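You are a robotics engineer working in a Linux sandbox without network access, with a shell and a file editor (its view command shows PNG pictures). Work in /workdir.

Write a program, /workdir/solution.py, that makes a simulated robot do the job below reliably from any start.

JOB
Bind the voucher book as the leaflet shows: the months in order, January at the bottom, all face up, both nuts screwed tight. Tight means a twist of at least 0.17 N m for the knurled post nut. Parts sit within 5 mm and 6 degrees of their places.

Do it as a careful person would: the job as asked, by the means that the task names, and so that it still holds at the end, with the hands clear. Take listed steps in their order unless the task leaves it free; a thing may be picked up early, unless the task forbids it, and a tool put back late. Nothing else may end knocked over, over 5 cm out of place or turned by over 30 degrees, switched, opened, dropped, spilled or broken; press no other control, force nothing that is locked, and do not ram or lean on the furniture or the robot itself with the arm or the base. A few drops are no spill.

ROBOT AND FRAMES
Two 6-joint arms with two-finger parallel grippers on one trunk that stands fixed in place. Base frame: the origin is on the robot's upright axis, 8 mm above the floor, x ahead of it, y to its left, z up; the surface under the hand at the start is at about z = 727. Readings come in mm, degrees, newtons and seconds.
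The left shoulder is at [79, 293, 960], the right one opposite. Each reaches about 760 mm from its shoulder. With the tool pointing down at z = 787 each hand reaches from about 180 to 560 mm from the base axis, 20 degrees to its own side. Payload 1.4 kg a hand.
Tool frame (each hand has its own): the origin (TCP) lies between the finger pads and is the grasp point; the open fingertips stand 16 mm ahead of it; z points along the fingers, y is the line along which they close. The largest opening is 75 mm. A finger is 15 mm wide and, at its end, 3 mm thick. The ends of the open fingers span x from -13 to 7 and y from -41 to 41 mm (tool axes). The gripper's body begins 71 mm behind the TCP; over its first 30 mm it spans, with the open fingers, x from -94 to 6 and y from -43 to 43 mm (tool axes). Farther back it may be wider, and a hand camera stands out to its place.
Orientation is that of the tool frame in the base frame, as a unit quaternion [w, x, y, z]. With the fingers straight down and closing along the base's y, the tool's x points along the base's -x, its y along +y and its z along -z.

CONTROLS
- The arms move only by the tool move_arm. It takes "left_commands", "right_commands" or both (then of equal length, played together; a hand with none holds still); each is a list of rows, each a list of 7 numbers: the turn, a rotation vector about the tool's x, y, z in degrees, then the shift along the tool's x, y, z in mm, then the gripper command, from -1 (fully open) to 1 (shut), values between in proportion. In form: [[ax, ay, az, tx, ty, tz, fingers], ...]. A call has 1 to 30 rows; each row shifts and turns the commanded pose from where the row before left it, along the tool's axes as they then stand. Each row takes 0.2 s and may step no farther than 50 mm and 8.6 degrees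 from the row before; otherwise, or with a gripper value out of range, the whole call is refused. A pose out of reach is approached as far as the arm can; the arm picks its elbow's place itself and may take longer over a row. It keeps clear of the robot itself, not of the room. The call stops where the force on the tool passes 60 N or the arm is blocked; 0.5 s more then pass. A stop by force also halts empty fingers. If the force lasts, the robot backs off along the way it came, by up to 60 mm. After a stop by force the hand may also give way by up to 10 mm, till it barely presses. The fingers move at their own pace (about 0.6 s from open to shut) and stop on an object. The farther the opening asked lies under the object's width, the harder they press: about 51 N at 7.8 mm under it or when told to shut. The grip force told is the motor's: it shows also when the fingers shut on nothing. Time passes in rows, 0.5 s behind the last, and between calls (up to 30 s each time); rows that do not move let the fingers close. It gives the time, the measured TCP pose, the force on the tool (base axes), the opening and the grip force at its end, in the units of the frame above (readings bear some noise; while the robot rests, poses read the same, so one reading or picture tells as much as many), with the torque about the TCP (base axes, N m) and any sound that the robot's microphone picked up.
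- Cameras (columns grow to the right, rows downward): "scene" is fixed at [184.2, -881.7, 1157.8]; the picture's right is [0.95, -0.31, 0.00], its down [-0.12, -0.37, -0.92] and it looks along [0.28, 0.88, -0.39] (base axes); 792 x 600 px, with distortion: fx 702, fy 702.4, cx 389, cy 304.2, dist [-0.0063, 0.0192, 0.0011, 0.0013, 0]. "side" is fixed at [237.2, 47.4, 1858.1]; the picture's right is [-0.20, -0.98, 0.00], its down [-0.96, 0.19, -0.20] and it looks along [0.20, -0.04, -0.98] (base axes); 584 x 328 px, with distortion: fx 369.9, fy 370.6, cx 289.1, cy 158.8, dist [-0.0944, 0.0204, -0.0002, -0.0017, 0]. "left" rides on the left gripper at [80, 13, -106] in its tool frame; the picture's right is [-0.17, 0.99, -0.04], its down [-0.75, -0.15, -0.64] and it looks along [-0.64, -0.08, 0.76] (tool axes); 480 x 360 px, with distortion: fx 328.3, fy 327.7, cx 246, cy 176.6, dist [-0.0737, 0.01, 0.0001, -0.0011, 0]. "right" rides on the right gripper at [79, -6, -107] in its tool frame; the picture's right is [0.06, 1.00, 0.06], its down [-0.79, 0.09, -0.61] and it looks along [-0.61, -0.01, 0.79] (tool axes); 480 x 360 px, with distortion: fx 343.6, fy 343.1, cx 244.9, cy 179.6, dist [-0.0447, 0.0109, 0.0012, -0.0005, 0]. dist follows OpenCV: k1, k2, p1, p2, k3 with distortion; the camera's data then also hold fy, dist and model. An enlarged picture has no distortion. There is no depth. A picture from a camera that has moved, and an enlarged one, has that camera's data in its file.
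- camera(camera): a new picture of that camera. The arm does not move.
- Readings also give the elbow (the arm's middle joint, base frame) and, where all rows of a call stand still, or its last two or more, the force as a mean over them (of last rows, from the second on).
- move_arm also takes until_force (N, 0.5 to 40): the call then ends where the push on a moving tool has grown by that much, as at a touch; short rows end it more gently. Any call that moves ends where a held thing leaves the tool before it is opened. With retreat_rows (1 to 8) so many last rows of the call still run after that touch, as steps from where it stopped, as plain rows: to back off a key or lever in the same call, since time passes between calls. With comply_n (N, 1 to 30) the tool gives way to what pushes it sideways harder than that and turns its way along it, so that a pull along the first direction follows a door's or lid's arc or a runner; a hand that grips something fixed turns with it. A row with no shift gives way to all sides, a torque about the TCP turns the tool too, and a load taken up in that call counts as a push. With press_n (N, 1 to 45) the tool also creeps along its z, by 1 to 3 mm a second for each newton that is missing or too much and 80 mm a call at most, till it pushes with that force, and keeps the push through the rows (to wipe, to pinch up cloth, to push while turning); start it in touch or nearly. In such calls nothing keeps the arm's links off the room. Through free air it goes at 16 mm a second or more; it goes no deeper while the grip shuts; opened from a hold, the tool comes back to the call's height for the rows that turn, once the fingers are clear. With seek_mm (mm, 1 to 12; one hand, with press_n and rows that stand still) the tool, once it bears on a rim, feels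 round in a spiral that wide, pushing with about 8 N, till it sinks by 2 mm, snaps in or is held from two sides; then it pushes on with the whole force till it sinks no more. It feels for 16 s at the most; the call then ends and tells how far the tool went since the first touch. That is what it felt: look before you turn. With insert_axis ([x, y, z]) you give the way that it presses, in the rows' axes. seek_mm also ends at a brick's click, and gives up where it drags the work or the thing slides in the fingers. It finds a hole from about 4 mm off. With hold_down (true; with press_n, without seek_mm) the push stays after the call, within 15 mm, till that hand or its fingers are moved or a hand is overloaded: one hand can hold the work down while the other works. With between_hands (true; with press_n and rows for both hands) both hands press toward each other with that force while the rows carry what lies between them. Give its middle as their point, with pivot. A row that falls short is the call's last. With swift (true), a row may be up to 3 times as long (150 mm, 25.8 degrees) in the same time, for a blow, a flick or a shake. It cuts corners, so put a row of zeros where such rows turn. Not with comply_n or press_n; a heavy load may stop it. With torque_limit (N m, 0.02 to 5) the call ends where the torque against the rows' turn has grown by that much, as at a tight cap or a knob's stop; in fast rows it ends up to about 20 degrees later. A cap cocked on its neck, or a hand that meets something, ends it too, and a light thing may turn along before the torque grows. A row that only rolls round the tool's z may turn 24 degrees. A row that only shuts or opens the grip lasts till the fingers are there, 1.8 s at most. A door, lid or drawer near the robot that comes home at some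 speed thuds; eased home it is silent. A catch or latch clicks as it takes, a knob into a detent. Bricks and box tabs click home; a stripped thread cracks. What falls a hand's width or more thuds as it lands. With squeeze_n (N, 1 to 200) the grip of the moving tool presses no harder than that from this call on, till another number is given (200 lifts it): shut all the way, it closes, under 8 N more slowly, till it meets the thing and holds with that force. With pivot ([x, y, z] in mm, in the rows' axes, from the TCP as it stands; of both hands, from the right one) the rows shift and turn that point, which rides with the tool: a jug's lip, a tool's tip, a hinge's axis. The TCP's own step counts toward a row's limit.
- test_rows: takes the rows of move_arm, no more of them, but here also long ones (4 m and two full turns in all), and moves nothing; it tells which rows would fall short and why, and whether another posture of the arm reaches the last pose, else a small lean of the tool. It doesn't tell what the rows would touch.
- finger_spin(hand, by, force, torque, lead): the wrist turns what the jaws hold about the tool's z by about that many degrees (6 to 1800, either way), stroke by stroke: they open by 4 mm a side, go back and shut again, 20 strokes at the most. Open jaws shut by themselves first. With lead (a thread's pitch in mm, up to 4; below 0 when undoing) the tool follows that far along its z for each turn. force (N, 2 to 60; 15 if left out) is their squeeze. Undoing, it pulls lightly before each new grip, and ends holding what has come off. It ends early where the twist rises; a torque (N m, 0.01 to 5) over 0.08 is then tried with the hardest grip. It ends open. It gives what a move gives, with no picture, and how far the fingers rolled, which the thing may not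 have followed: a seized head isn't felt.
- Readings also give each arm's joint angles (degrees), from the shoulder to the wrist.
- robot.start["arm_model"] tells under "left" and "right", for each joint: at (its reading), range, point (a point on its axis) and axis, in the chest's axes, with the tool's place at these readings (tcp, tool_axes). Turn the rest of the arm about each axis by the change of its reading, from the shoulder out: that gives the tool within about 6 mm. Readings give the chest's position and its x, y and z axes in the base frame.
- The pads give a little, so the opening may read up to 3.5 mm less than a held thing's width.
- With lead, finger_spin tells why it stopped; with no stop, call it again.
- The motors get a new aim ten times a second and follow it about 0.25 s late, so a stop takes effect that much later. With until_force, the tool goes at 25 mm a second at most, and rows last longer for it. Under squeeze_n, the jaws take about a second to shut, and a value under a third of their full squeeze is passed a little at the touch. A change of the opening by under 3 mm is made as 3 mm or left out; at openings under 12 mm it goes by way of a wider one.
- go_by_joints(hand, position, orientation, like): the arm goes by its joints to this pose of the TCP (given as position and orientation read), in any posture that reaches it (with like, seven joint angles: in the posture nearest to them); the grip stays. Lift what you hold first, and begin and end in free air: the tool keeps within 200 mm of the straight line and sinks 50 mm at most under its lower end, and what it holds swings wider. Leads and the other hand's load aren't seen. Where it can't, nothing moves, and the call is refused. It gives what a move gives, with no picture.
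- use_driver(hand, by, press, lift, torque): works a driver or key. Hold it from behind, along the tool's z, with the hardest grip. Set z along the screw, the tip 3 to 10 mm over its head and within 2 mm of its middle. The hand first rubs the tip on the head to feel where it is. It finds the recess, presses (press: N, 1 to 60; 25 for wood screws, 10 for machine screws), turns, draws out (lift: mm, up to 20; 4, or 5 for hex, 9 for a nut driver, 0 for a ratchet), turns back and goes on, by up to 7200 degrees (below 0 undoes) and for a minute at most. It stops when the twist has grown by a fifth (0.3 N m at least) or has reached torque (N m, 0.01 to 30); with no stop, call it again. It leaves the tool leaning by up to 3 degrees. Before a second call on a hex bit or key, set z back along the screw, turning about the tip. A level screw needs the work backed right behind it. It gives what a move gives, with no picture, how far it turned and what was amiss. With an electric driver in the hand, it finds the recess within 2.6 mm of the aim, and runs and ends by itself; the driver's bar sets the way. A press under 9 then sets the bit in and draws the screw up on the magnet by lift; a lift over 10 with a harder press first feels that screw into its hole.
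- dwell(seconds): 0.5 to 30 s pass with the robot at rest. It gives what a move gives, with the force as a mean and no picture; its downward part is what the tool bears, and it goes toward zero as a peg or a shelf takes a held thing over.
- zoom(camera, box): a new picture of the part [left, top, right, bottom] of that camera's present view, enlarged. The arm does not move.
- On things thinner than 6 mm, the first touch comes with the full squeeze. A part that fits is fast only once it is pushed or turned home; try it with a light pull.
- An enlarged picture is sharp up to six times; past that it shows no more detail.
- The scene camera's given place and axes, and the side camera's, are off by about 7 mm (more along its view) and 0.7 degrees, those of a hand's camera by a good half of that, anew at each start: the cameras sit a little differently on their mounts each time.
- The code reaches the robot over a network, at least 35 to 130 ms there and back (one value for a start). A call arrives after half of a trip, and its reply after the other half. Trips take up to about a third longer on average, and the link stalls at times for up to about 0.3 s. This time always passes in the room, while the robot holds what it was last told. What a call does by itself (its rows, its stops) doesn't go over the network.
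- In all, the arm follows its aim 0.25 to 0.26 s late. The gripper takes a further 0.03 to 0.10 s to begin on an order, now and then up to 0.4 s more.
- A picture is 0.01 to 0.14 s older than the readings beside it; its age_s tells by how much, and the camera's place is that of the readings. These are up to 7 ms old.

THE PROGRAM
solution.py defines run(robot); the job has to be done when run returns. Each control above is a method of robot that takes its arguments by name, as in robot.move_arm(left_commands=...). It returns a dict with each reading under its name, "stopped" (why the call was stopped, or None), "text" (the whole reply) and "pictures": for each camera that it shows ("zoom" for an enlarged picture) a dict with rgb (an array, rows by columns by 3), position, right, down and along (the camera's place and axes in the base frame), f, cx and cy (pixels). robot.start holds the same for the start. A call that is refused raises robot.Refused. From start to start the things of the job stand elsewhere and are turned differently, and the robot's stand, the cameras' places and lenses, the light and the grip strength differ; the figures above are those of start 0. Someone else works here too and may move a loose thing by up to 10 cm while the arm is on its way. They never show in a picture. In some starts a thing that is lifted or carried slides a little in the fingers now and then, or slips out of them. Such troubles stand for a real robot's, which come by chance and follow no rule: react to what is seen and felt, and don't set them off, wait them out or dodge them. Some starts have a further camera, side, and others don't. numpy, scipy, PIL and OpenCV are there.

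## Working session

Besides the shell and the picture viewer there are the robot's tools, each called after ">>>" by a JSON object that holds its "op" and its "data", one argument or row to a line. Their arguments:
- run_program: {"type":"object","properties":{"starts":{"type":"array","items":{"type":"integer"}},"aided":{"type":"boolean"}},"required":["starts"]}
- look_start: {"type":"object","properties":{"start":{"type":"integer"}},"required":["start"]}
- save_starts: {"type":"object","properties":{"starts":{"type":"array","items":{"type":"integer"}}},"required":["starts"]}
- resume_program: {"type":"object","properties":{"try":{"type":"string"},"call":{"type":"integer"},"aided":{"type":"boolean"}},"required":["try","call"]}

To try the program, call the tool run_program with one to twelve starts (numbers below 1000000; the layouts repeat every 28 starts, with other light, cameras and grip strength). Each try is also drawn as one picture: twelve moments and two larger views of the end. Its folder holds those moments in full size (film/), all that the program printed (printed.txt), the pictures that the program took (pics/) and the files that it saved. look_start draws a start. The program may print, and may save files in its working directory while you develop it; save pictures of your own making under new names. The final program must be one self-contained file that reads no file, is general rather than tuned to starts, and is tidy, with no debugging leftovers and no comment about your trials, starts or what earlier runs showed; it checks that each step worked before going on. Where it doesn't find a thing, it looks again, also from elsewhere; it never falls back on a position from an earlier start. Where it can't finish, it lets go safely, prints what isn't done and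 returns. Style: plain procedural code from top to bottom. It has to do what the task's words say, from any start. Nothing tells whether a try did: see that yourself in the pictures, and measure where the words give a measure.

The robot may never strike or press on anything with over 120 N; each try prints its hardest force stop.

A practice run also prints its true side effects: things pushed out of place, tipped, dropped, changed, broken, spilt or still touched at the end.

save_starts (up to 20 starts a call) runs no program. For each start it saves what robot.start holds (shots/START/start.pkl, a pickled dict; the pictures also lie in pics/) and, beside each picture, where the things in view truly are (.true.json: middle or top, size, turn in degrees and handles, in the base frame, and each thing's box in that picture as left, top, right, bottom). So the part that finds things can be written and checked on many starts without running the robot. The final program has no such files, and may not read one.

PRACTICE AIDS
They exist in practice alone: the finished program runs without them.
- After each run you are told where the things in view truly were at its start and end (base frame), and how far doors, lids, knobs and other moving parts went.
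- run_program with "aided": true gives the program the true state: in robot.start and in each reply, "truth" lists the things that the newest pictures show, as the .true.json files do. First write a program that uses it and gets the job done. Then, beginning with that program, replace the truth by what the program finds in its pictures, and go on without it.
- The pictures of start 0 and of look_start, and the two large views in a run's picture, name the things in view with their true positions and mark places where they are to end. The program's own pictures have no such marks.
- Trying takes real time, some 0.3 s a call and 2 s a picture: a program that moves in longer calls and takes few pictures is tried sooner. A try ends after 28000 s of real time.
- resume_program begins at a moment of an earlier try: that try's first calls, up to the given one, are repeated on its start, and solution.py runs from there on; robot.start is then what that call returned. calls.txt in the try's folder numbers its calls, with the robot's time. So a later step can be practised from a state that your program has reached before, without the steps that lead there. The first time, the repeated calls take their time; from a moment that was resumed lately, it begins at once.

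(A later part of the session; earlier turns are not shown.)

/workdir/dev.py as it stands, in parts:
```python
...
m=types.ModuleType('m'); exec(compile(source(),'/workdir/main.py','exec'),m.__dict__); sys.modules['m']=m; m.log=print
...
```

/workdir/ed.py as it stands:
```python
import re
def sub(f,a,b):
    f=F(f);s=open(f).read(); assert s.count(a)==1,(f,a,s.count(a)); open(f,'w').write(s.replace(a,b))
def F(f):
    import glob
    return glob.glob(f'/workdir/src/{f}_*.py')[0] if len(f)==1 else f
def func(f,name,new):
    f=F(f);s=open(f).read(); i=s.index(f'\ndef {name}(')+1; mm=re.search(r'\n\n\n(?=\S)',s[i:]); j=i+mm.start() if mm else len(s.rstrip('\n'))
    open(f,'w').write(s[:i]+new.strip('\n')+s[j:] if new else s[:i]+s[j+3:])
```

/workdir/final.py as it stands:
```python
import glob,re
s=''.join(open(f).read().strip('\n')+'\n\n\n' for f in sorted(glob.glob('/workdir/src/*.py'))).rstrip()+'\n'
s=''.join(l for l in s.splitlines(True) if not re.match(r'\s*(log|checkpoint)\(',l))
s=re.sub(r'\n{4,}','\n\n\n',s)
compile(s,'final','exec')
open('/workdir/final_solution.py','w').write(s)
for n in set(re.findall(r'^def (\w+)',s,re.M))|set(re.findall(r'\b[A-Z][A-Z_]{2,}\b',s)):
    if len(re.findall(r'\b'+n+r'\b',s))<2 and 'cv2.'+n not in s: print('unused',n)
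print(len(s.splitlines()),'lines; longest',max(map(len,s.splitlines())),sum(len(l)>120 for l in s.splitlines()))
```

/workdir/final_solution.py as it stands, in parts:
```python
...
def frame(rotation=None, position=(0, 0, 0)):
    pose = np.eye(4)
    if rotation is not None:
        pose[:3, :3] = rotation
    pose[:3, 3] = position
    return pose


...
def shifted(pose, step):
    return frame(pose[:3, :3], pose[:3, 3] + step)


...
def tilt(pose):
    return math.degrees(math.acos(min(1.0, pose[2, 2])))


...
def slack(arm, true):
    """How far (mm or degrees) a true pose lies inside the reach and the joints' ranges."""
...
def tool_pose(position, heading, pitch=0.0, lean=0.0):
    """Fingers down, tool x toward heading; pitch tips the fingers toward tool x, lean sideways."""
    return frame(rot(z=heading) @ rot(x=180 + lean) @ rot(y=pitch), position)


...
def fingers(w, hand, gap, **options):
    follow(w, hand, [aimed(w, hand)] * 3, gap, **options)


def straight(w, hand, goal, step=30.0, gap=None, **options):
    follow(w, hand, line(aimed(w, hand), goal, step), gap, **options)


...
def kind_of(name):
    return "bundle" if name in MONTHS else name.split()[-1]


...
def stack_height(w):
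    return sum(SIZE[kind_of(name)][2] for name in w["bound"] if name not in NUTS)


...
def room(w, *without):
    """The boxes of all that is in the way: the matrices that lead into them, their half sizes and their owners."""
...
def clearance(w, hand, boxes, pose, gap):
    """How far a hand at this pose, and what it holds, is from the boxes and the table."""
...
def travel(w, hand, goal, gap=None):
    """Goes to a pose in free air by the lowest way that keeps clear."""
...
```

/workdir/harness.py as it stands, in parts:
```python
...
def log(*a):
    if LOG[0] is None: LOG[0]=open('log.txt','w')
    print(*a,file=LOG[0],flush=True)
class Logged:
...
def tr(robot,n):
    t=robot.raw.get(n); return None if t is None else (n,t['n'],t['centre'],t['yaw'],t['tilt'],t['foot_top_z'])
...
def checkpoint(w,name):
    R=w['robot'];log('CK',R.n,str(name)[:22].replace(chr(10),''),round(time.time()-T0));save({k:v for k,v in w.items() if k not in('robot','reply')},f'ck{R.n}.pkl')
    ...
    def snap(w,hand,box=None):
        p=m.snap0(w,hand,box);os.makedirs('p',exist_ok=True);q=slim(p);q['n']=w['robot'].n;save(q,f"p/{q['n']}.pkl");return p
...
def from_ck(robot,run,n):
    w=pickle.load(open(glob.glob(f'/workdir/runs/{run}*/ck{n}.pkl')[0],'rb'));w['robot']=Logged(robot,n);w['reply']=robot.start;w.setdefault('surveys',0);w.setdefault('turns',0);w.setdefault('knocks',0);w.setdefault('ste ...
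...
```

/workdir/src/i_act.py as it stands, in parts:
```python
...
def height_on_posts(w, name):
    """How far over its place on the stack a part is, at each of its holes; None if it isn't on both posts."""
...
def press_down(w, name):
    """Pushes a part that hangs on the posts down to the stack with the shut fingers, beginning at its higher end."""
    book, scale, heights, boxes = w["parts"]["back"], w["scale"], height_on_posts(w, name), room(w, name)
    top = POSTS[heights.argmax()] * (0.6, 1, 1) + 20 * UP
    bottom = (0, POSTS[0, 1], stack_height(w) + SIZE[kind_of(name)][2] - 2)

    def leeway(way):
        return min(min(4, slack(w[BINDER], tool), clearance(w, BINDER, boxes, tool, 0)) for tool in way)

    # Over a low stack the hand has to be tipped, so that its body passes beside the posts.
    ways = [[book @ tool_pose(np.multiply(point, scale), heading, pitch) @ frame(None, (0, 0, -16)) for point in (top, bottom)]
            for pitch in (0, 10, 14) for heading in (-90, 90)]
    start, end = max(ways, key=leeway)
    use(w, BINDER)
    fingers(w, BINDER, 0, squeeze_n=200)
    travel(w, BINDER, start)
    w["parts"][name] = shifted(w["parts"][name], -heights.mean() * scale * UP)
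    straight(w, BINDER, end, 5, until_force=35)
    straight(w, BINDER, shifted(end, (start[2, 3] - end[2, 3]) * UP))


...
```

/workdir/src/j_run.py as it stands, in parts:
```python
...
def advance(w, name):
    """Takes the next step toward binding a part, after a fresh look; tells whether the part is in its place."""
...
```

```bash
cd /workdir && cut -c1-230 $(ls -d runs/06*_start125 | tail -1)/log.txt
```

```text
  #333 t=573.6 move_arm r n=13  p=[292.4, -410.0, 954.9] F=[0.5, -0.8, 0.0] M=[0.04, -0.01, 0.0] gap=73.5 grip=0.0  
  #334 t=576.5 move_arm l n=11  p=[334.0, 259.3, 899.2] F=[-0.5, 0.6, 0.8] M=[0.01, 0.03, -0.07] gap=75.0 grip=0.0  
  #335 camera {'camera': 'left'}
PRINT March 0.99 [-0.33  0.21 -0.02  0.07  0.4  -0.34]
HEIGHTS [42.28 31.13]
  #336 t=579.0 move_arm l n=3 {'squeeze_n': 200} p=[335.0, 259.1, 898.9] F=[-0.24, 0.17, 0.37] M=[-0.01, -0.02, -0.05] gap=0.0 grip=39.4  
  #337 t=582.9 move_arm l n=16  p=[360.3, 261.5, 886.5] F=[-3.2, 0.9, 0.4] M=[0.02, -0.03, 0.01] gap=0.0 grip=39.2  
  #338 t=588.6 move_arm l n=25 {'until_force': 35} p=[363.6, 242.4, 770.3] F=[2.2, 2.3, 2.2] M=[0.01, 0.08, -0.02] gap=0.0 grip=39.0  
  #339 t=590.0 move_arm l n=4  p=[354.7, 238.4, 887.4] F=[0.0, -0.1, -2.1] M=[-0.04, -0.01, -0.04] gap=0.0 grip=39.6  
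  #340 camera {'camera': 'left'}
False ('March', 340, [340.0, 240.0, 774.0], -104.0, 29, [750.0, 798.0]) ('back', 340, [336.0, 242.0, 789.0], -104.0, 0, [725.0, 853.0])
  #341 t=594.4 move_arm l n=18  p=[335.4, 256.9, 899.1] F=[2.1, 0.5, -0.5] M=[0.0, 0.0, -0.03] gap=75.0 grip=0.0  
  #342 camera {'camera': 'left'}
PRINT March 0.99 [-0.14 -3.66  2.09 -3.7  12.69 24.92]
HEIGHTS [29.86 24.56]
  #343 t=598.2 move_arm l n=3 {'squeeze_n': 200} p=[336.5, 256.6, 899.6] F=[-1.22, -0.64, 0.0] M=[0.03, -0.02, -0.01] gap=0.0 grip=38.2  
  #344 t=602.2 move_arm l n=16  p=[361.6, 261.2, 888.3] F=[-2.3, -0.2, -0.3] M=[0.01, -0.03, 0.03] gap=0.0 grip=37.9  
  #345 t=607.8 move_arm l n=25 {'until_force': 35} p=[356.4, 239.9, 772.2] F=[3.0, 1.0, 9.5] M=[-0.06, -0.05, -0.02] gap=0.0 grip=38.3  
  #346 t=609.4 move_arm l n=4  p=[354.4, 237.8, 886.0] F=[0.1, 1.0, -0.8] M=[0.0, -0.03, -0.03] gap=0.0 grip=37.8  
  #347 camera {'camera': 'left'}
False ('March', 347, [339.0, 241.0, 753.0], -103.0, 0, [749.0, 757.0]) ('back', 347, [336.0, 242.0, 789.0], -104.0, 0, [725.0, 853.0])
  #348 t=613.9 move_arm l n=18  p=[334.9, 259.1, 899.2] F=[0.7, -0.3, 0.3] M=[0.03, 0.06, 0.0] gap=75.0 grip=0.1  
  #349 camera {'camera': 'left'}
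PRINT March 0.99 [-27.26  -3.49   0.99  -1.96   4.16   7.84]
HEIGHTS [0.57 0.28]
  #350 camera {'camera': 'left'}
True ('March', 350, [339.0, 241.0, 753.0], -103.0, 0, [749.0, 757.0]) ('back', 350, [336.0, 242.0, 789.0], -104.0, 0, [725.0, 853.0])
CK 350 end 42
```

```bash
cd /workdir && python - <<'F'
from ed import *
sub('src/i_act.py','heading, pitch) @ frame(None, (0, 0, -16)) for point in (top, bottom)]','heading, pitch) @ frame(None, (4, 0, -16)) for point in (top, bottom)]')
F
for r in 058_start100 049_start31 045_start19 045_start16 043_start4; do echo $r; grep -E "^CK|until_force': 35|^PRINT|^HEIGHTS" runs/$r/log.txt | grep -B4 "until_force" | cut -c1-150; done
```

```text
058_start100
HEIGHTS [40.8  51.31]
CK 309 ('March',) 1500
PRINT March 0.99 [ 0.67  0.12 -0.1   0.3   0.26 -0.2 ]
HEIGHTS [40.93 51.28]
  #314 t=557.2 move_arm l n=17 {'until_force': 35} p=[349.3, 150.9, 809.7] F=[0.9, 0.1, 1.6] M=[0.0, 0.03, 0.0] gap=0.0 grip=44.9  
--
HEIGHTS [63.69 73.06]
CK 363 ('April',) 1628
PRINT April 0.99 [-0.09 -0.08 -0.14  0.93  0.15 -0.22]
HEIGHTS [63.51 72.98]
  #368 t=644.5 move_arm l n=17 {'until_force': 35} p=[337.1, 139.5, 852.1] F=[1.2, -2.2, 15.1] M=[0.08, 0.1, -0.02] gap=0.0 grip=42.3 stopped in row 1
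049_start31
HEIGHTS [43.96 33.37]
CK 351 ('May',) 1257
PRINT May 0.99 [-0.46 -0.23 -0.13  1.79 -0.19 -0.13]
HEIGHTS [43.27 32.89]
  #356 t=571.3 move_arm l n=17 {'until_force': 35} p=[297.2, 14.2, 820.8] F=[4.1, -0.7, 28.4] M=[0.16, -0.12, -0.11] gap=0.0 grip=37.6  
CK 357 ('May',) 1271
PRINT May 0.99 [-0.96  0.12  0.13 -6.26 16.04 30.09]
HEIGHTS [40.47 30.03]
  #362 t=586.0 move_arm l n=17 {'until_force': 35} p=[295.0, 7.7, 806.9] F=[0.5, -0.5, 0.7] M=[0.03, 0.01, -0.05] gap=0.0 grip=39.1  
045_start19
HEIGHTS [40.37 48.95]
CK 343 ('April',) 1136
PRINT April 0.98 [ 0.48 -0.22 -0.01  0.31 -0.14  0.44]
HEIGHTS [40.85 49.74]
  #348 t=615.5 move_arm l n=17 {'until_force': 35} p=[347.2, 255.8, 811.8] F=[2.7, -3.5, 30.9] M=[-0.02, 0.02, 0.0] gap=0.0 grip=38.3  
045_start16
HEIGHTS [27.57 12.88]
CK 748 ('November',) 1924
PRINT November 0.99 [ 0.32 -0.21  0.17 -0.05  0.1  -0.86]
HEIGHTS [26.67 12.26]
  #753 t=1295.3 move_arm l n=11 {'until_force': 35} p=[351.6, 152.6, 842.3] F=[0.1, -1.7, 1.7] M=[0.0, -0.02, -0.03] gap=0.0 grip=38.8  
043_start4
HEIGHTS [34.14 24.92]
CK 351 ('June',) 1148
PRINT June 0.99 [ 0.35 -0.07  0.34 -1.26  0.19 -0.32]
HEIGHTS [34.04 25.11]
  #356 t=618.2 move_arm l n=16 {'until_force': 35} p=[320.4, 191.8, 819.8] F=[-0.2, 1.2, 1.4] M=[-0.02, 0.04, 0.0] gap=0.0 grip=34.3  
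```

>>> {"op": "resume_program", "data": {
  "try": "064_start125",
  "call": 332,
  "aided": true
}}

```text
start 125: the program ran to its end; ended at 627 s after 24 calls; force stops 0; side effects: none; picture: runs/067_start125/film.png
truly, at the start (base frame, mm): voucher book back middle [500.0, 39.0, 789.0], turned -99.0 degrees; january receipt bundle middle [538.0, -156.0, 729.0], turned -91.0 degrees; february receipt bundle middle [679.0, 405.0, 729.0], turned -81.0 degrees; march receipt bundle middle [384.0, -332.0, 729.0], turned -82.0 degrees; april receipt bundle middle [554.0, 205.0, 729.0], turned -97.0 degrees; may receipt bundle middle [662.0, -354.0, 729.0], turned -115.0 degrees; june receipt bundle middle [457.0, 394.0, 729.0], turned -106.0 degrees; july receipt bundle middle [386.0, -123.0, 729.0], turned -85.0 degrees; august receipt bundle middle [665.0, 213.0, 729.0], turned -90.0 degrees; september receipt bundle middle [450.0, 224.0, 729.0], turned -94.0 degrees; october receipt bundle middle [541.0, -361.0, 729.0], turned -109.0 degrees; november receipt bundle middle [572.0, 424.0, 729.0], turned -95.0 degrees; december receipt bundle middle [639.0, -165.0, 729.0], turned -103.0 degrees; voucher book cover middle [629.0, 31.0, 739.0], turned 72.0 degrees; clamp bar middle [698.0, 22.0, 741.0], turned -98.0 degrees; knurled post nut middle [439.0, 107.0, 732.0], turned -80.0 degrees
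truly, at the end (base frame, mm): voucher book back middle [335.0, 242.0, 789.0], turned -103.0 degrees; january receipt bundle middle [340.0, 245.0, 737.0], turned -103.0 degrees; february receipt bundle middle [339.0, 243.0, 745.0], turned -103.0 degrees; march receipt bundle middle [340.0, 242.0, 778.0], turned -103.0 degrees; april receipt bundle middle [554.0, 205.0, 729.0], turned -97.0 degrees; may receipt bundle middle [662.0, -354.0, 729.0], turned -115.0 degrees; june receipt bundle middle [457.0, 394.0, 729.0], turned -106.0 degrees; july receipt bundle middle [386.0, -123.0, 729.0], turned -85.0 degrees; august receipt bundle middle [665.0, 213.0, 729.0], turned -90.0 degrees; september receipt bundle middle [450.0, 224.0, 729.0], turned -94.0 degrees; october receipt bundle middle [541.0, -361.0, 729.0], turned -109.0 degrees; november receipt bundle middle [572.0, 424.0, 729.0], turned -95.0 degrees; december receipt bundle middle [639.0, -165.0, 729.0], turned -103.0 degrees; voucher book cover middle [629.0, 31.0, 739.0], turned 72.0 degrees; clamp bar middle [698.0, 22.0, 741.0], turned -98.0 degrees; knurled post nut middle [439.0, 107.0, 732.0], turned -80.0 degrees
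```

```bash
cd /workdir && cut -c1-230 $(ls -d runs/06*_start125 | tail -1)/log.txt
```

```text
  #333 t=573.6 move_arm r n=13  p=[292.5, -409.6, 954.9] F=[1.7, -1.3, 0.8] M=[0.04, 0.01, 0.0] gap=73.5 grip=0.0  
  #334 t=576.5 move_arm l n=11  p=[334.5, 259.3, 899.3] F=[-0.3, 0.7, 0.9] M=[0.02, 0.04, -0.07] gap=75.0 grip=0.0  
  #335 camera {'camera': 'left'}
PRINT March 0.99 [-0.13  0.11 -0.01  0.04  0.36 -0.37]
HEIGHTS [42.22 31.21]
  #336 t=579.2 move_arm l n=3 {'squeeze_n': 200} p=[334.0, 258.9, 898.8] F=[0.38, 0.42, 0.35] M=[0.02, 0.01, -0.01] gap=0.0 grip=39.3  
  #337 t=583.0 move_arm l n=16  p=[356.9, 261.9, 887.3] F=[-0.4, 0.5, -0.4] M=[-0.01, -0.03, 0.04] gap=0.0 grip=39.2  
  #338 t=588.5 move_arm l n=24 {'until_force': 35} p=[355.8, 248.9, 800.8] F=[5.2, -1.8, 14.0] M=[0.07, 0.02, -0.07] gap=0.0 grip=39.3 stopped in row 24 (left hand): the force on the tool changed by as much as was asked; the comma
  #339 t=589.7 move_arm l n=3  p=[349.6, 238.6, 880.5] F=[1.2, 0.2, -1.1] M=[0.0, -0.04, -0.05] gap=0.0 grip=38.8  
  #340 camera {'camera': 'left'}
False ('March', 340, [341.0, 242.0, 782.0], -104.0, 30, [754.0, 811.0]) ('back', 340, [336.0, 242.0, 789.0], -103.0, 0, [725.0, 853.0])
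  #341 t=593.7 move_arm l n=16  p=[332.7, 257.4, 892.5] F=[3.3, 1.7, -0.6] M=[0.07, 0.03, -0.07] gap=75.0 grip=0.1  
  #342 camera {'camera': 'left'}
PRINT March 0.98 [-1.66  0.73 -0.19 -6.72 16.11 30.81]
  #343 t=596.7 move_arm l n=5  p=[361.9, 277.2, 877.7] F=[-3.5, -0.4, -0.8] M=[0.01, -0.03, 0.03] gap=75.0 grip=0.1  
  #344 camera {'camera': 'left'}
PRINT March 0.98 [-0.06 -0.74 -0.07  1.68 -0.7   0.09]
HEIGHTS [38.72 27.55]
  #345 t=599.5 move_arm l n=3 {'squeeze_n': 200} p=[360.4, 276.9, 877.1] F=[0.7, 0.24, -0.15] M=[-0.04, 0.0, -0.03] gap=0.0 grip=37.8  
  #346 t=602.2 move_arm l n=10  p=[356.9, 261.8, 887.3] F=[3.2, -0.1, 0.7] M=[-0.06, 0.04, 0.04] gap=0.0 grip=37.9  
  #347 t=607.8 move_arm l n=24 {'until_force': 35} p=[355.1, 247.9, 798.8] F=[5.1, -2.1, 15.2] M=[0.01, -0.03, -0.06] gap=0.0 grip=38.0 stopped in row 24 (left hand): the force on the tool changed by as much as was asked; the comm
  #348 t=609.1 move_arm l n=3  p=[349.9, 238.3, 879.0] F=[-0.1, -0.3, -1.5] M=[0.02, 0.01, 0.0] gap=0.0 grip=37.9  
  #349 camera {'camera': 'left'}
False ('March', 349, [340.0, 242.0, 780.0], -104.0, 30, [752.0, 808.0]) ('back', 349, [335.0, 242.0, 789.0], -103.0, 0, [725.0, 853.0])
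  #350 t=613.1 move_arm l n=16  p=[333.8, 257.8, 894.1] F=[1.6, -0.2, 0.6] M=[-0.01, 0.05, -0.01] gap=75.0 grip=0.0  
  #351 camera {'camera': 'left'}
PRINT March 0.98 [ 0.39  0.75  0.07 -5.93 14.39 29.11]
HEIGHTS [37.92 25.87]
  #352 t=615.8 move_arm l n=3 {'squeeze_n': 200} p=[334.9, 257.4, 895.0] F=[0.56, 0.02, -0.41] M=[0.04, -0.02, 0.02] gap=0.0 grip=41.6  
  #353 t=619.7 move_arm l n=16  p=[356.1, 261.8, 885.2] F=[-3.5, 0.8, -0.4] M=[-0.03, -0.05, 0.04] gap=0.0 grip=42.1  
  #354 t=625.3 move_arm l n=24 {'until_force': 35} p=[355.2, 247.2, 796.4] F=[6.1, -1.4, 15.2] M=[0.01, 0.03, -0.06] gap=0.0 grip=41.5 stopped in row 24 (left hand): the force on the tool changed by as much as was asked; the comma
  #355 t=626.8 move_arm l n=4  p=[349.1, 238.9, 880.5] F=[0.2, 0.4, -1.2] M=[0.01, -0.04, 0.0] gap=0.0 grip=41.2  
  #356 camera {'camera': 'left'}
False ('March', 356, [340.0, 242.0, 778.0], -103.0, 30, [750.0, 806.0]) ('back', 356, [335.0, 242.0, 789.0], -103.0, 0, [725.0, 853.0])
CK 356 end 51
```

```bash
cd /workdir && python - <<'F'
from ed import *
func('src/i_act.py','press_down','''
def press_down(w, name):
    """Pushes a part that hangs on the posts down to the stack with the shut fingers, beginning at its higher end."""
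    book, scale, heights, boxes = w["parts"]["back"], w["scale"], height_on_posts(w, name), room(w, name)
    # A drooping part locks on the posts unless it is pressed at its raised edge, so a repeated press is shifted.
    y = POSTS[0, 1] + (0, 3, -2)[w["steps"].count(("press", name)) % 3]
    w["steps"].append(("press", name))
    ends = scale * np.array([(0.6 * POSTS[heights.argmax(), 0], y, POSTS[0, 2] + 20),
                             (0, y, stack_height(w) + SIZE[kind_of(name)][2] - 2)])

    def leeway(way):
        return min(min(4, slack(w[BINDER], tool), clearance(w, BINDER, boxes, tool, 0)) for tool in way)

    # Over a low stack the hand has to be tipped, so that its body passes beside the posts.
    ways = [[book @ tool_pose(point, heading, pitch) @ frame(None, (0, 0, -16)) for point in ends]
            for pitch in (0, 10, 14) for heading in (-90, 90)]
    start, end = max(ways, key=leeway)
    log("PRESS", y, tilt(start), leeway((start, end)))
    use(w, BINDER)
    fingers(w, BINDER, 0, squeeze_n=200)
    travel(w, BINDER, start)
    w["parts"][name] = shifted(w["parts"][name], -heights.mean() * scale * UP)
    straight(w, BINDER, end, 5, until_force=35)
    straight(w, BINDER, shifted(end, (start[2, 3] - end[2, 3]) * UP))
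''')
F
cat > J <<'G'
#!/bin/bash
# ./J run call part [first press index]
cat > /workdir/solution.py <<F
import sys; sys.path.insert(0,'/workdir')
from harness import *
def run(robot):
    w=from_ck(robot,'$1',$2);w['steps']+=[('press','$3')]*${4:-0}
    for k in range(7):
        done=m.advance(w,'$3');m.snap(w,'left');log('RESULT',done,tr(w['robot'],'$3'),tr(w['robot'],'back'))
        if done: break
    checkpoint(w,'end')
F
G
chmod +x J; ./J j125 332 March 1
```

```text
(no output)
```

>>> {"op": "resume_program", "data": {
  "try": "064_start125",
  "call": 332,
  "aided": true
}}

```text
start 125: the program ran to its end; ended at 597 s after 11 calls; force stops 0; side effects: none; picture: runs/068_start125/film.png
truly, at the start (base frame, mm): voucher book back middle [500.0, 39.0, 789.0], turned -99.0 degrees; january receipt bundle middle [538.0, -156.0, 729.0], turned -91.0 degrees; february receipt bundle middle [679.0, 405.0, 729.0], turned -81.0 degrees; march receipt bundle middle [384.0, -332.0, 729.0], turned -82.0 degrees; april receipt bundle middle [554.0, 205.0, 729.0], turned -97.0 degrees; may receipt bundle middle [662.0, -354.0, 729.0], turned -115.0 degrees; june receipt bundle middle [457.0, 394.0, 729.0], turned -106.0 degrees; july receipt bundle middle [386.0, -123.0, 729.0], turned -85.0 degrees; august receipt bundle middle [665.0, 213.0, 729.0], turned -90.0 degrees; september receipt bundle middle [450.0, 224.0, 729.0], turned -94.0 degrees; october receipt bundle middle [541.0, -361.0, 729.0], turned -109.0 degrees; november receipt bundle middle [572.0, 424.0, 729.0], turned -95.0 degrees; december receipt bundle middle [639.0, -165.0, 729.0], turned -103.0 degrees; voucher book cover middle [629.0, 31.0, 739.0], turned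 72.0 degrees; clamp bar middle [698.0, 22.0, 741.0], turned -98.0 degrees; knurled post nut middle [439.0, 107.0, 732.0], turned -80.0 degrees
truly, at the end (base frame, mm): voucher book back middle [336.0, 242.0, 789.0], turned -103.0 degrees; january receipt bundle middle [340.0, 244.0, 736.0], turned -103.0 degrees; february receipt bundle middle [339.0, 243.0, 745.0], turned -103.0 degrees; march receipt bundle middle [339.0, 240.0, 753.0], turned -104.0 degrees; april receipt bundle middle [554.0, 205.0, 729.0], turned -97.0 degrees; may receipt bundle middle [662.0, -354.0, 729.0], turned -115.0 degrees; june receipt bundle middle [457.0, 394.0, 729.0], turned -106.0 degrees; july receipt bundle middle [386.0, -123.0, 729.0], turned -85.0 degrees; august receipt bundle middle [665.0, 213.0, 729.0], turned -90.0 degrees; september receipt bundle middle [450.0, 224.0, 729.0], turned -94.0 degrees; october receipt bundle middle [541.0, -361.0, 729.0], turned -109.0 degrees; november receipt bundle middle [572.0, 424.0, 729.0], turned -95.0 degrees; december receipt bundle middle [639.0, -165.0, 729.0], turned -103.0 degrees; voucher book cover middle [629.0, 31.0, 739.0], turned 72.0 degrees; clamp bar middle [698.0, 22.0, 741.0], turned -98.0 degrees; knurled post nut middle [439.0, 107.0, 732.0], turned -80.0 degrees
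```

```bash
cd /workdir && grep -E "PRESS|until_force|RESULT|HEIGHTS" $(ls -d runs/0*_start* | tail -1)/log.txt | cut -c1-200; ./J j125 332 March 2
```

```text
HEIGHTS [42.11 31.19]
PRESS 21.0 169.99999999999997 4
  #338 t=588.8 move_arm l n=25 {'until_force': 35} p=[365.3, 239.9, 769.5] F=[0.3, 1.6, 1.8] M=[0.02, 0.08, 0.0] gap=0.0 grip=39.3  
RESULT False ('March', 340, [339.0, 240.0, 753.0], -104.0, 0, [749.0, 757.0]) ('back', 340, [336.0, 242.0, 789.0], -103.0, 0, [725.0, 853.0])
HEIGHTS [0.48 0.25]
RESULT True ('March', 343, [339.0, 240.0, 753.0], -104.0, 0, [749.0, 757.0]) ('back', 343, [336.0, 242.0, 789.0], -103.0, 0, [725.0, 853.0])
```

>>> {"op": "resume_program", "data": {
  "try": "064_start125",
  "call": 332,
  "aided": true
}}

```text
start 125: the program ran to its end; ended at 614 s after 18 calls; force stops 0; side effects: none; picture: runs/069_start125/film.png
truly, at the start (base frame, mm): voucher book back middle [500.0, 39.0, 789.0], turned -99.0 degrees; january receipt bundle middle [538.0, -156.0, 729.0], turned -91.0 degrees; february receipt bundle middle [679.0, 405.0, 729.0], turned -81.0 degrees; march receipt bundle middle [384.0, -332.0, 729.0], turned -82.0 degrees; april receipt bundle middle [554.0, 205.0, 729.0], turned -97.0 degrees; may receipt bundle middle [662.0, -354.0, 729.0], turned -115.0 degrees; june receipt bundle middle [457.0, 394.0, 729.0], turned -106.0 degrees; july receipt bundle middle [386.0, -123.0, 729.0], turned -85.0 degrees; august receipt bundle middle [665.0, 213.0, 729.0], turned -90.0 degrees; september receipt bundle middle [450.0, 224.0, 729.0], turned -94.0 degrees; october receipt bundle middle [541.0, -361.0, 729.0], turned -109.0 degrees; november receipt bundle middle [572.0, 424.0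, 729.0], turned -95.0 degrees; december receipt bundle middle [639.0, -165.0, 729.0], turned -103.0 degrees; voucher book cover middle [629.0, 31.0, 739.0], turned 72.0 degrees; clamp bar middle [698.0, 22.0, 741.0], turned -98.0 degrees; knurled post nut middle [439.0, 107.0, 732.0], turned -80.0 degrees
truly, at the end (base frame, mm): voucher book back middle [336.0, 242.0, 789.0], turned -103.0 degrees; january receipt bundle middle [340.0, 245.0, 737.0], turned -103.0 degrees; february receipt bundle middle [338.0, 243.0, 745.0], turned -103.0 degrees; march receipt bundle middle [338.0, 240.0, 753.0], turned -103.0 degrees; april receipt bundle middle [554.0, 205.0, 729.0], turned -97.0 degrees; may receipt bundle middle [662.0, -354.0, 729.0], turned -115.0 degrees; june receipt bundle middle [457.0, 394.0, 729.0], turned -106.0 degrees; july receipt bundle middle [386.0, -123.0, 729.0], turned -85.0 degrees; august receipt bundle middle [665.0, 213.0, 729.0], turned -90.0 degrees; september receipt bundle middle [450.0, 224.0, 729.0], turned -94.0 degrees; october receipt bundle middle [541.0, -361.0, 729.0], turned -109.0 degrees; november receipt bundle middle [572.0, 424.0, 729.0], turned -95.0 degrees; december receipt bundle middle [639.0, -165.0, 729.0], turned -103.0 degrees; voucher book cover middle [629.0, 31.0, 739.0], turned 72.0 degrees; clamp bar middle [698.0, 22.0, 741.0], turned -98.0 degrees; knurled post nut middle [439.0, 107.0, 732.0], turned -80.0 degrees
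```

```bash
cd /workdir && grep -E "PRESS|until_force|RESULT|HEIGHTS" $(ls -d runs/0*_start* | tail -1)/log.txt | cut -c1-200; ./J 058_start100 309 March
```

```text
HEIGHTS [42.22 31.22]
PRESS 16.0 165.99999999999997 4
  #338 t=589.0 move_arm l n=25 {'until_force': 35} p=[357.4, 248.6, 800.4] F=[3.9, -1.7, 13.7] M=[0.04, 0.04, -0.04] gap=0.0 grip=39.9 stopped in row 25 (left hand): the force on the tool changed by a
RESULT False ('March', 340, [341.0, 241.0, 781.0], -104.0, 30, [753.0, 809.0]) ('back', 340, [336.0, 242.0, 789.0], -103.0, 0, [725.0, 853.0])
HEIGHTS [39.12 27.39]
PRESS 18.0 165.99999999999997 4
  #345 t=606.7 move_arm l n=24 {'until_force': 35} p=[356.8, 242.0, 772.5] F=[1.1, 1.4, 9.4] M=[-0.04, -0.07, -0.02] gap=0.0 grip=38.4  
RESULT False ('March', 347, [338.0, 240.0, 753.0], -103.0, 0, [749.0, 757.0]) ('back', 347, [336.0, 242.0, 789.0], -103.0, 0, [725.0, 853.0])
HEIGHTS [0.41 0.13]
RESULT True ('March', 350, [338.0, 240.0, 753.0], -103.0, 0, [749.0, 757.0]) ('back', 350, [336.0, 242.0, 789.0], -103.0, 0, [725.0, 853.0])
```

>>> {"op": "resume_program", "data": {
  "try": "058_start100",
  "call": 309,
  "aided": true
}}

```text
start 100: the program ran to its end; ended at 565 s after 10 calls; force stops 0; side effects: none; picture: runs/070_start100/film.png
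truly, at the start (base frame, mm): voucher book back middle [516.0, -92.0, 791.0], turned -94.0 degrees; january receipt bundle middle [481.0, -271.0, 734.0], turned -100.0 degrees; february receipt bundle middle [784.0, 162.0, 734.0], turned -100.0 degrees; march receipt bundle middle [257.0, -397.0, 734.0], turned -96.0 degrees; april receipt bundle middle [572.0, 98.0, 734.0], turned -116.0 degrees; may receipt bundle middle [538.0, -490.0, 734.0], turned -111.0 degrees; june receipt bundle middle [404.0, 309.0, 734.0], turned -73.0 degrees; july receipt bundle middle [339.0, -236.0, 734.0], turned -91.0 degrees; august receipt bundle middle [670.0, 80.0, 734.0], turned -104.0 degrees; september receipt bundle middle [401.0, 111.0, 734.0], turned -109.0 degrees; october receipt bundle middle [365.0, -449.0, 734.0], turned -125.0 degrees; november receipt bundle middle [542.0, 287.0, 734.0], turned -105.0 degrees; december receipt bundle middle [616.0, -239.0, 734.0], turned -113.0 degrees; voucher book cover middle [614.0, -65.0, 744.0], turned -102.0 degrees; clamp bar middle [681.0, -68.0, 746.0], turned -95.0 degrees; knurled post nut middle [449.0, -73.0, 737.0], turned -125.0 degrees
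truly, at the end (base frame, mm): voucher book back middle [334.0, 169.0, 791.0], turned -125.0 degrees; january receipt bundle middle [336.0, 170.0, 741.0], turned -125.0 degrees; february receipt bundle middle [338.0, 171.0, 749.0], turned -125.0 degrees; march receipt bundle middle [336.0, 168.0, 757.0], turned -125.0 degrees; april receipt bundle middle [572.0, 98.0, 734.0], turned -116.0 degrees; may receipt bundle middle [538.0, -490.0, 734.0], turned -111.0 degrees; june receipt bundle middle [404.0, 309.0, 734.0], turned -73.0 degrees; july receipt bundle middle [339.0, -236.0, 734.0], turned -91.0 degrees; august receipt bundle middle [670.0, 80.0, 734.0], turned -104.0 degrees; september receipt bundle middle [401.0, 111.0, 734.0], turned -109.0 degrees; october receipt bundle middle [365.0, -449.0, 734.0], turned -125.0 degrees; november receipt bundle middle [542.0, 287.0, 734.0], turned -105.0 degrees; december receipt bundle middle [616.0, -239.0, 734.0], turned -113.0 degrees; voucher book cover middle [614.0, -65.0, 744.0], turned -102.0 degrees; clamp bar middle [681.0, -68.0, 746.0], turned -95.0 degrees; knurled post nut middle [449.0, -73.0, 737.0], turned -125.0 degrees
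```

```bash
cd /workdir && grep -E "PRESS|until_force|RESULT|HEIGHTS" $(ls -d runs/0*_start* | tail -1)/log.txt | cut -c1-200; ./J 049_start31 351 May
```

```text
HEIGHTS [40.82 51.3 ]
PRESS 18.0 166.0 4
  #314 t=557.4 move_arm l n=23 {'until_force': 35} p=[350.3, 150.1, 774.6] F=[-0.9, -0.6, 1.7] M=[0.01, 0.0, 0.02] gap=0.0 grip=44.5  
RESULT False ('March', 316, [336.0, 168.0, 757.0], -125.0, 0, [753.0, 761.0]) ('back', 316, [334.0, 169.0, 791.0], -125.0, 0, [730.0, 851.0])
HEIGHTS [-2.67 -1.64]
RESULT True ('March', 319, [336.0, 168.0, 757.0], -125.0, 0, [753.0, 761.0]) ('back', 319, [334.0, 169.0, 791.0], -125.0, 0, [730.0, 851.0])
```

>>> {"op": "resume_program", "data": {
  "try": "049_start31",
  "call": 351,
  "aided": true
}}

```text
start 31: the program ran to its end; ended at 597 s after 17 calls; force stops 0; side effects: none; picture: runs/071_start31/film.png
truly, at the start (base frame, mm): voucher book back middle [466.0, 157.0, 789.0], turned -87.0 degrees; january receipt bundle middle [553.0, -8.0, 732.0], turned -65.0 degrees; february receipt bundle middle [525.0, 536.0, 732.0], turned -76.0 degrees; march receipt bundle middle [427.0, -203.0, 732.0], turned -92.0 degrees; april receipt bundle middle [395.0, 336.0, 732.0], turned -78.0 degrees; may receipt bundle middle [739.0, -163.0, 732.0], turned -62.0 degrees; june receipt bundle middle [289.0, 509.0, 732.0], turned -62.0 degrees; july receipt bundle middle [406.0, 1.0, 732.0], turned -75.0 degrees; august receipt bundle middle [534.0, 357.0, 732.0], turned -90.0 degrees; september receipt bundle middle [259.0, 232.0, 732.0], turned -63.0 degrees; october receipt bundle middle [573.0, -225.0, 732.0], turned -109.0 degrees; november receipt bundle middle [386.0, 540.0, 732.0], turned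 -82.0 degrees; december receipt bundle middle [655.0, 20.0, 732.0], turned -88.0 degrees; voucher book cover middle [564.0, 187.0, 742.0], turned 78.0 degrees; clamp bar middle [624.0, 171.0, 744.0], turned -102.0 degrees; knurled post nut middle [399.0, 148.0, 735.0], turned -66.0 degrees
truly, at the end (base frame, mm): voucher book back middle [288.0, 18.0, 789.0], turned -125.0 degrees; january receipt bundle middle [287.0, 20.0, 739.0], turned -125.0 degrees; february receipt bundle middle [289.0, 22.0, 747.0], turned -125.0 degrees; march receipt bundle middle [290.0, 19.0, 755.0], turned -125.0 degrees; april receipt bundle middle [286.0, 20.0, 763.0], turned -125.0 degrees; may receipt bundle middle [290.0, 21.0, 770.0], turned -125.0 degrees; june receipt bundle middle [289.0, 509.0, 732.0], turned -62.0 degrees; july receipt bundle middle [406.0, 1.0, 732.0], turned -75.0 degrees; august receipt bundle middle [534.0, 357.0, 732.0], turned -90.0 degrees; september receipt bundle middle [259.0, 232.0, 732.0], turned -63.0 degrees; october receipt bundle middle [573.0, -225.0, 732.0], turned -109.0 degrees; november receipt bundle middle [386.0, 540.0, 732.0], turned -82.0 degrees; december receipt bundle middle [655.0, 20.0, 732.0], turned -88.0 degrees; voucher book cover middle [564.0, 187.0, 742.0], turned 78.0 degrees; clamp bar middle [624.0, 171.0, 744.0], turned -102.0 degrees; knurled post nut middle [399.0, 148.0, 735.0], turned -66.0 degrees
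```

```bash
cd /workdir && grep -E "PRESS|until_force|RESULT|HEIGHTS" $(ls -d runs/0*_start* | tail -1)/log.txt | cut -c1-200
```

```text
HEIGHTS [43.5  33.12]
PRESS 18.0 166.0 4
  #356 t=573.8 move_arm l n=20 {'until_force': 35} p=[292.0, 22.9, 822.4] F=[-0.3, 1.1, 3.0] M=[0.07, -0.01, 0.01] gap=0.0 grip=37.1 stopped in row 20 (left hand): the force on the tool changed by as 
RESULT False ('May', 358, [291.0, 20.0, 801.0], -125.0, 29, [774.0, 827.0]) ('back', 358, [288.0, 18.0, 789.0], -125.0, 0, [729.0, 849.0])
HEIGHTS [39.55 29.01]
PRESS 21.0 169.99999999999997 4
  #363 t=590.1 move_arm l n=20 {'until_force': 35} p=[302.1, 5.9, 793.2] F=[0.7, -0.7, 3.8] M=[-0.01, -0.02, -0.04] gap=0.0 grip=39.5  
RESULT False ('May', 365, [290.0, 21.0, 770.0], -125.0, 0, [766.0, 774.0]) ('back', 365, [288.0, 18.0, 789.0], -125.0, 0, [729.0, 849.0])
HEIGHTS [-1.86 -1.8 ]
RESULT True ('May', 368, [290.0, 21.0, 770.0], -125.0, 0, [766.0, 774.0]) ('back', 368, [288.0, 18.0, 789.0], -125.0, 0, [729.0, 849.0])
```

```bash
cd /workdir && python - <<'F'
from ed import *
sub('src/i_act.py','(0, 3, -2)[w["steps"]','(2, 4, 0)[w["steps"]')
F
python final.py && cp final_solution.py solution.py && cp solution.py bak/final_072.py && rm -rf bak/src_072 && cp -r src bak/src_072 && diff bak/final_062.py solution.py; grep -nE "\blog\(|checkpoint|open\(|pickle|truth|sleep" solution.py; python -m pyflakes solution.py 2>&1 | head
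```

```text
unused run
1989 lines; longest 144 34
1667,1673c1667,1681
<     """Pushes a part that hangs on the posts down with the shut fingers, beginning at its higher end."""
<     book, scale, heights = w["parts"]["back"], w["scale"], height_on_posts(w, name)
<     top = POSTS[heights.argmax()] * (0.6, 1, 1) + 20 * UP
<     bottom = (0, POSTS[0, 1], max(stack_height(w) + SIZE[kind_of(name)][2] - 2, POSTS[0, 2] - 62))
<     ways = [[book @ tool_pose(np.multiply(point, scale), heading) @ frame(None, (0, 0, -16)) for point in (top, bottom)]
<             for heading in (-90, 90)]
<     start, end = max(ways, key=lambda way: slack(w[BINDER], way[0]))
---
>     """Pushes a part that hangs on the posts down to the stack with the shut fingers, beginning at its higher end."""
>     book, scale, heights, boxes = w["parts"]["back"], w["scale"], height_on_posts(w, name), room(w, name)
>     # A drooping part locks on the posts unless it is pressed at its raised edge, so a repeated press is shifted.
>     y = POSTS[0, 1] + (2, 4, 0)[w["steps"].count(("press", name)) % 3]
>     w["steps"].append(("press", name))
>     ends = scale * np.array([(0.6 * POSTS[heights.argmax(), 0], y, POSTS[0, 2] + 20),
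>                              (0, y, stack_height(w) + SIZE[kind_of(name)][2] - 2)])
> 
>     def leeway(way):
>         return min(min(4, slack(w[BINDER], tool), clearance(w, BINDER, boxes, tool, 0)) for tool in way)
> 
>     # Over a low stack the hand has to be tipped, so that its body passes beside the posts.
>     ways = [[book @ tool_pose(point, heading, pitch) @ frame(None, (0, 0, -16)) for point in ends]
>             for pitch in (0, 10, 14) for heading in (-90, 90)]
>     start, end = max(ways, key=leeway)
351:                   tone=np.log(picture["rgb"].astype(np.float32) + 40) * 1.15)
556:    face, tabs = np.log(np.median(face, 0) + 10), np.log(np.array([np.median(tab, 0) for tab in tabs]) + 10)
844:    tones = np.float32(np.log(colours(pictures, frame(None, middle), level_grid((0, 0, 0), half, half, cell)) + 20))
python3.13: No module named pyflakes
```

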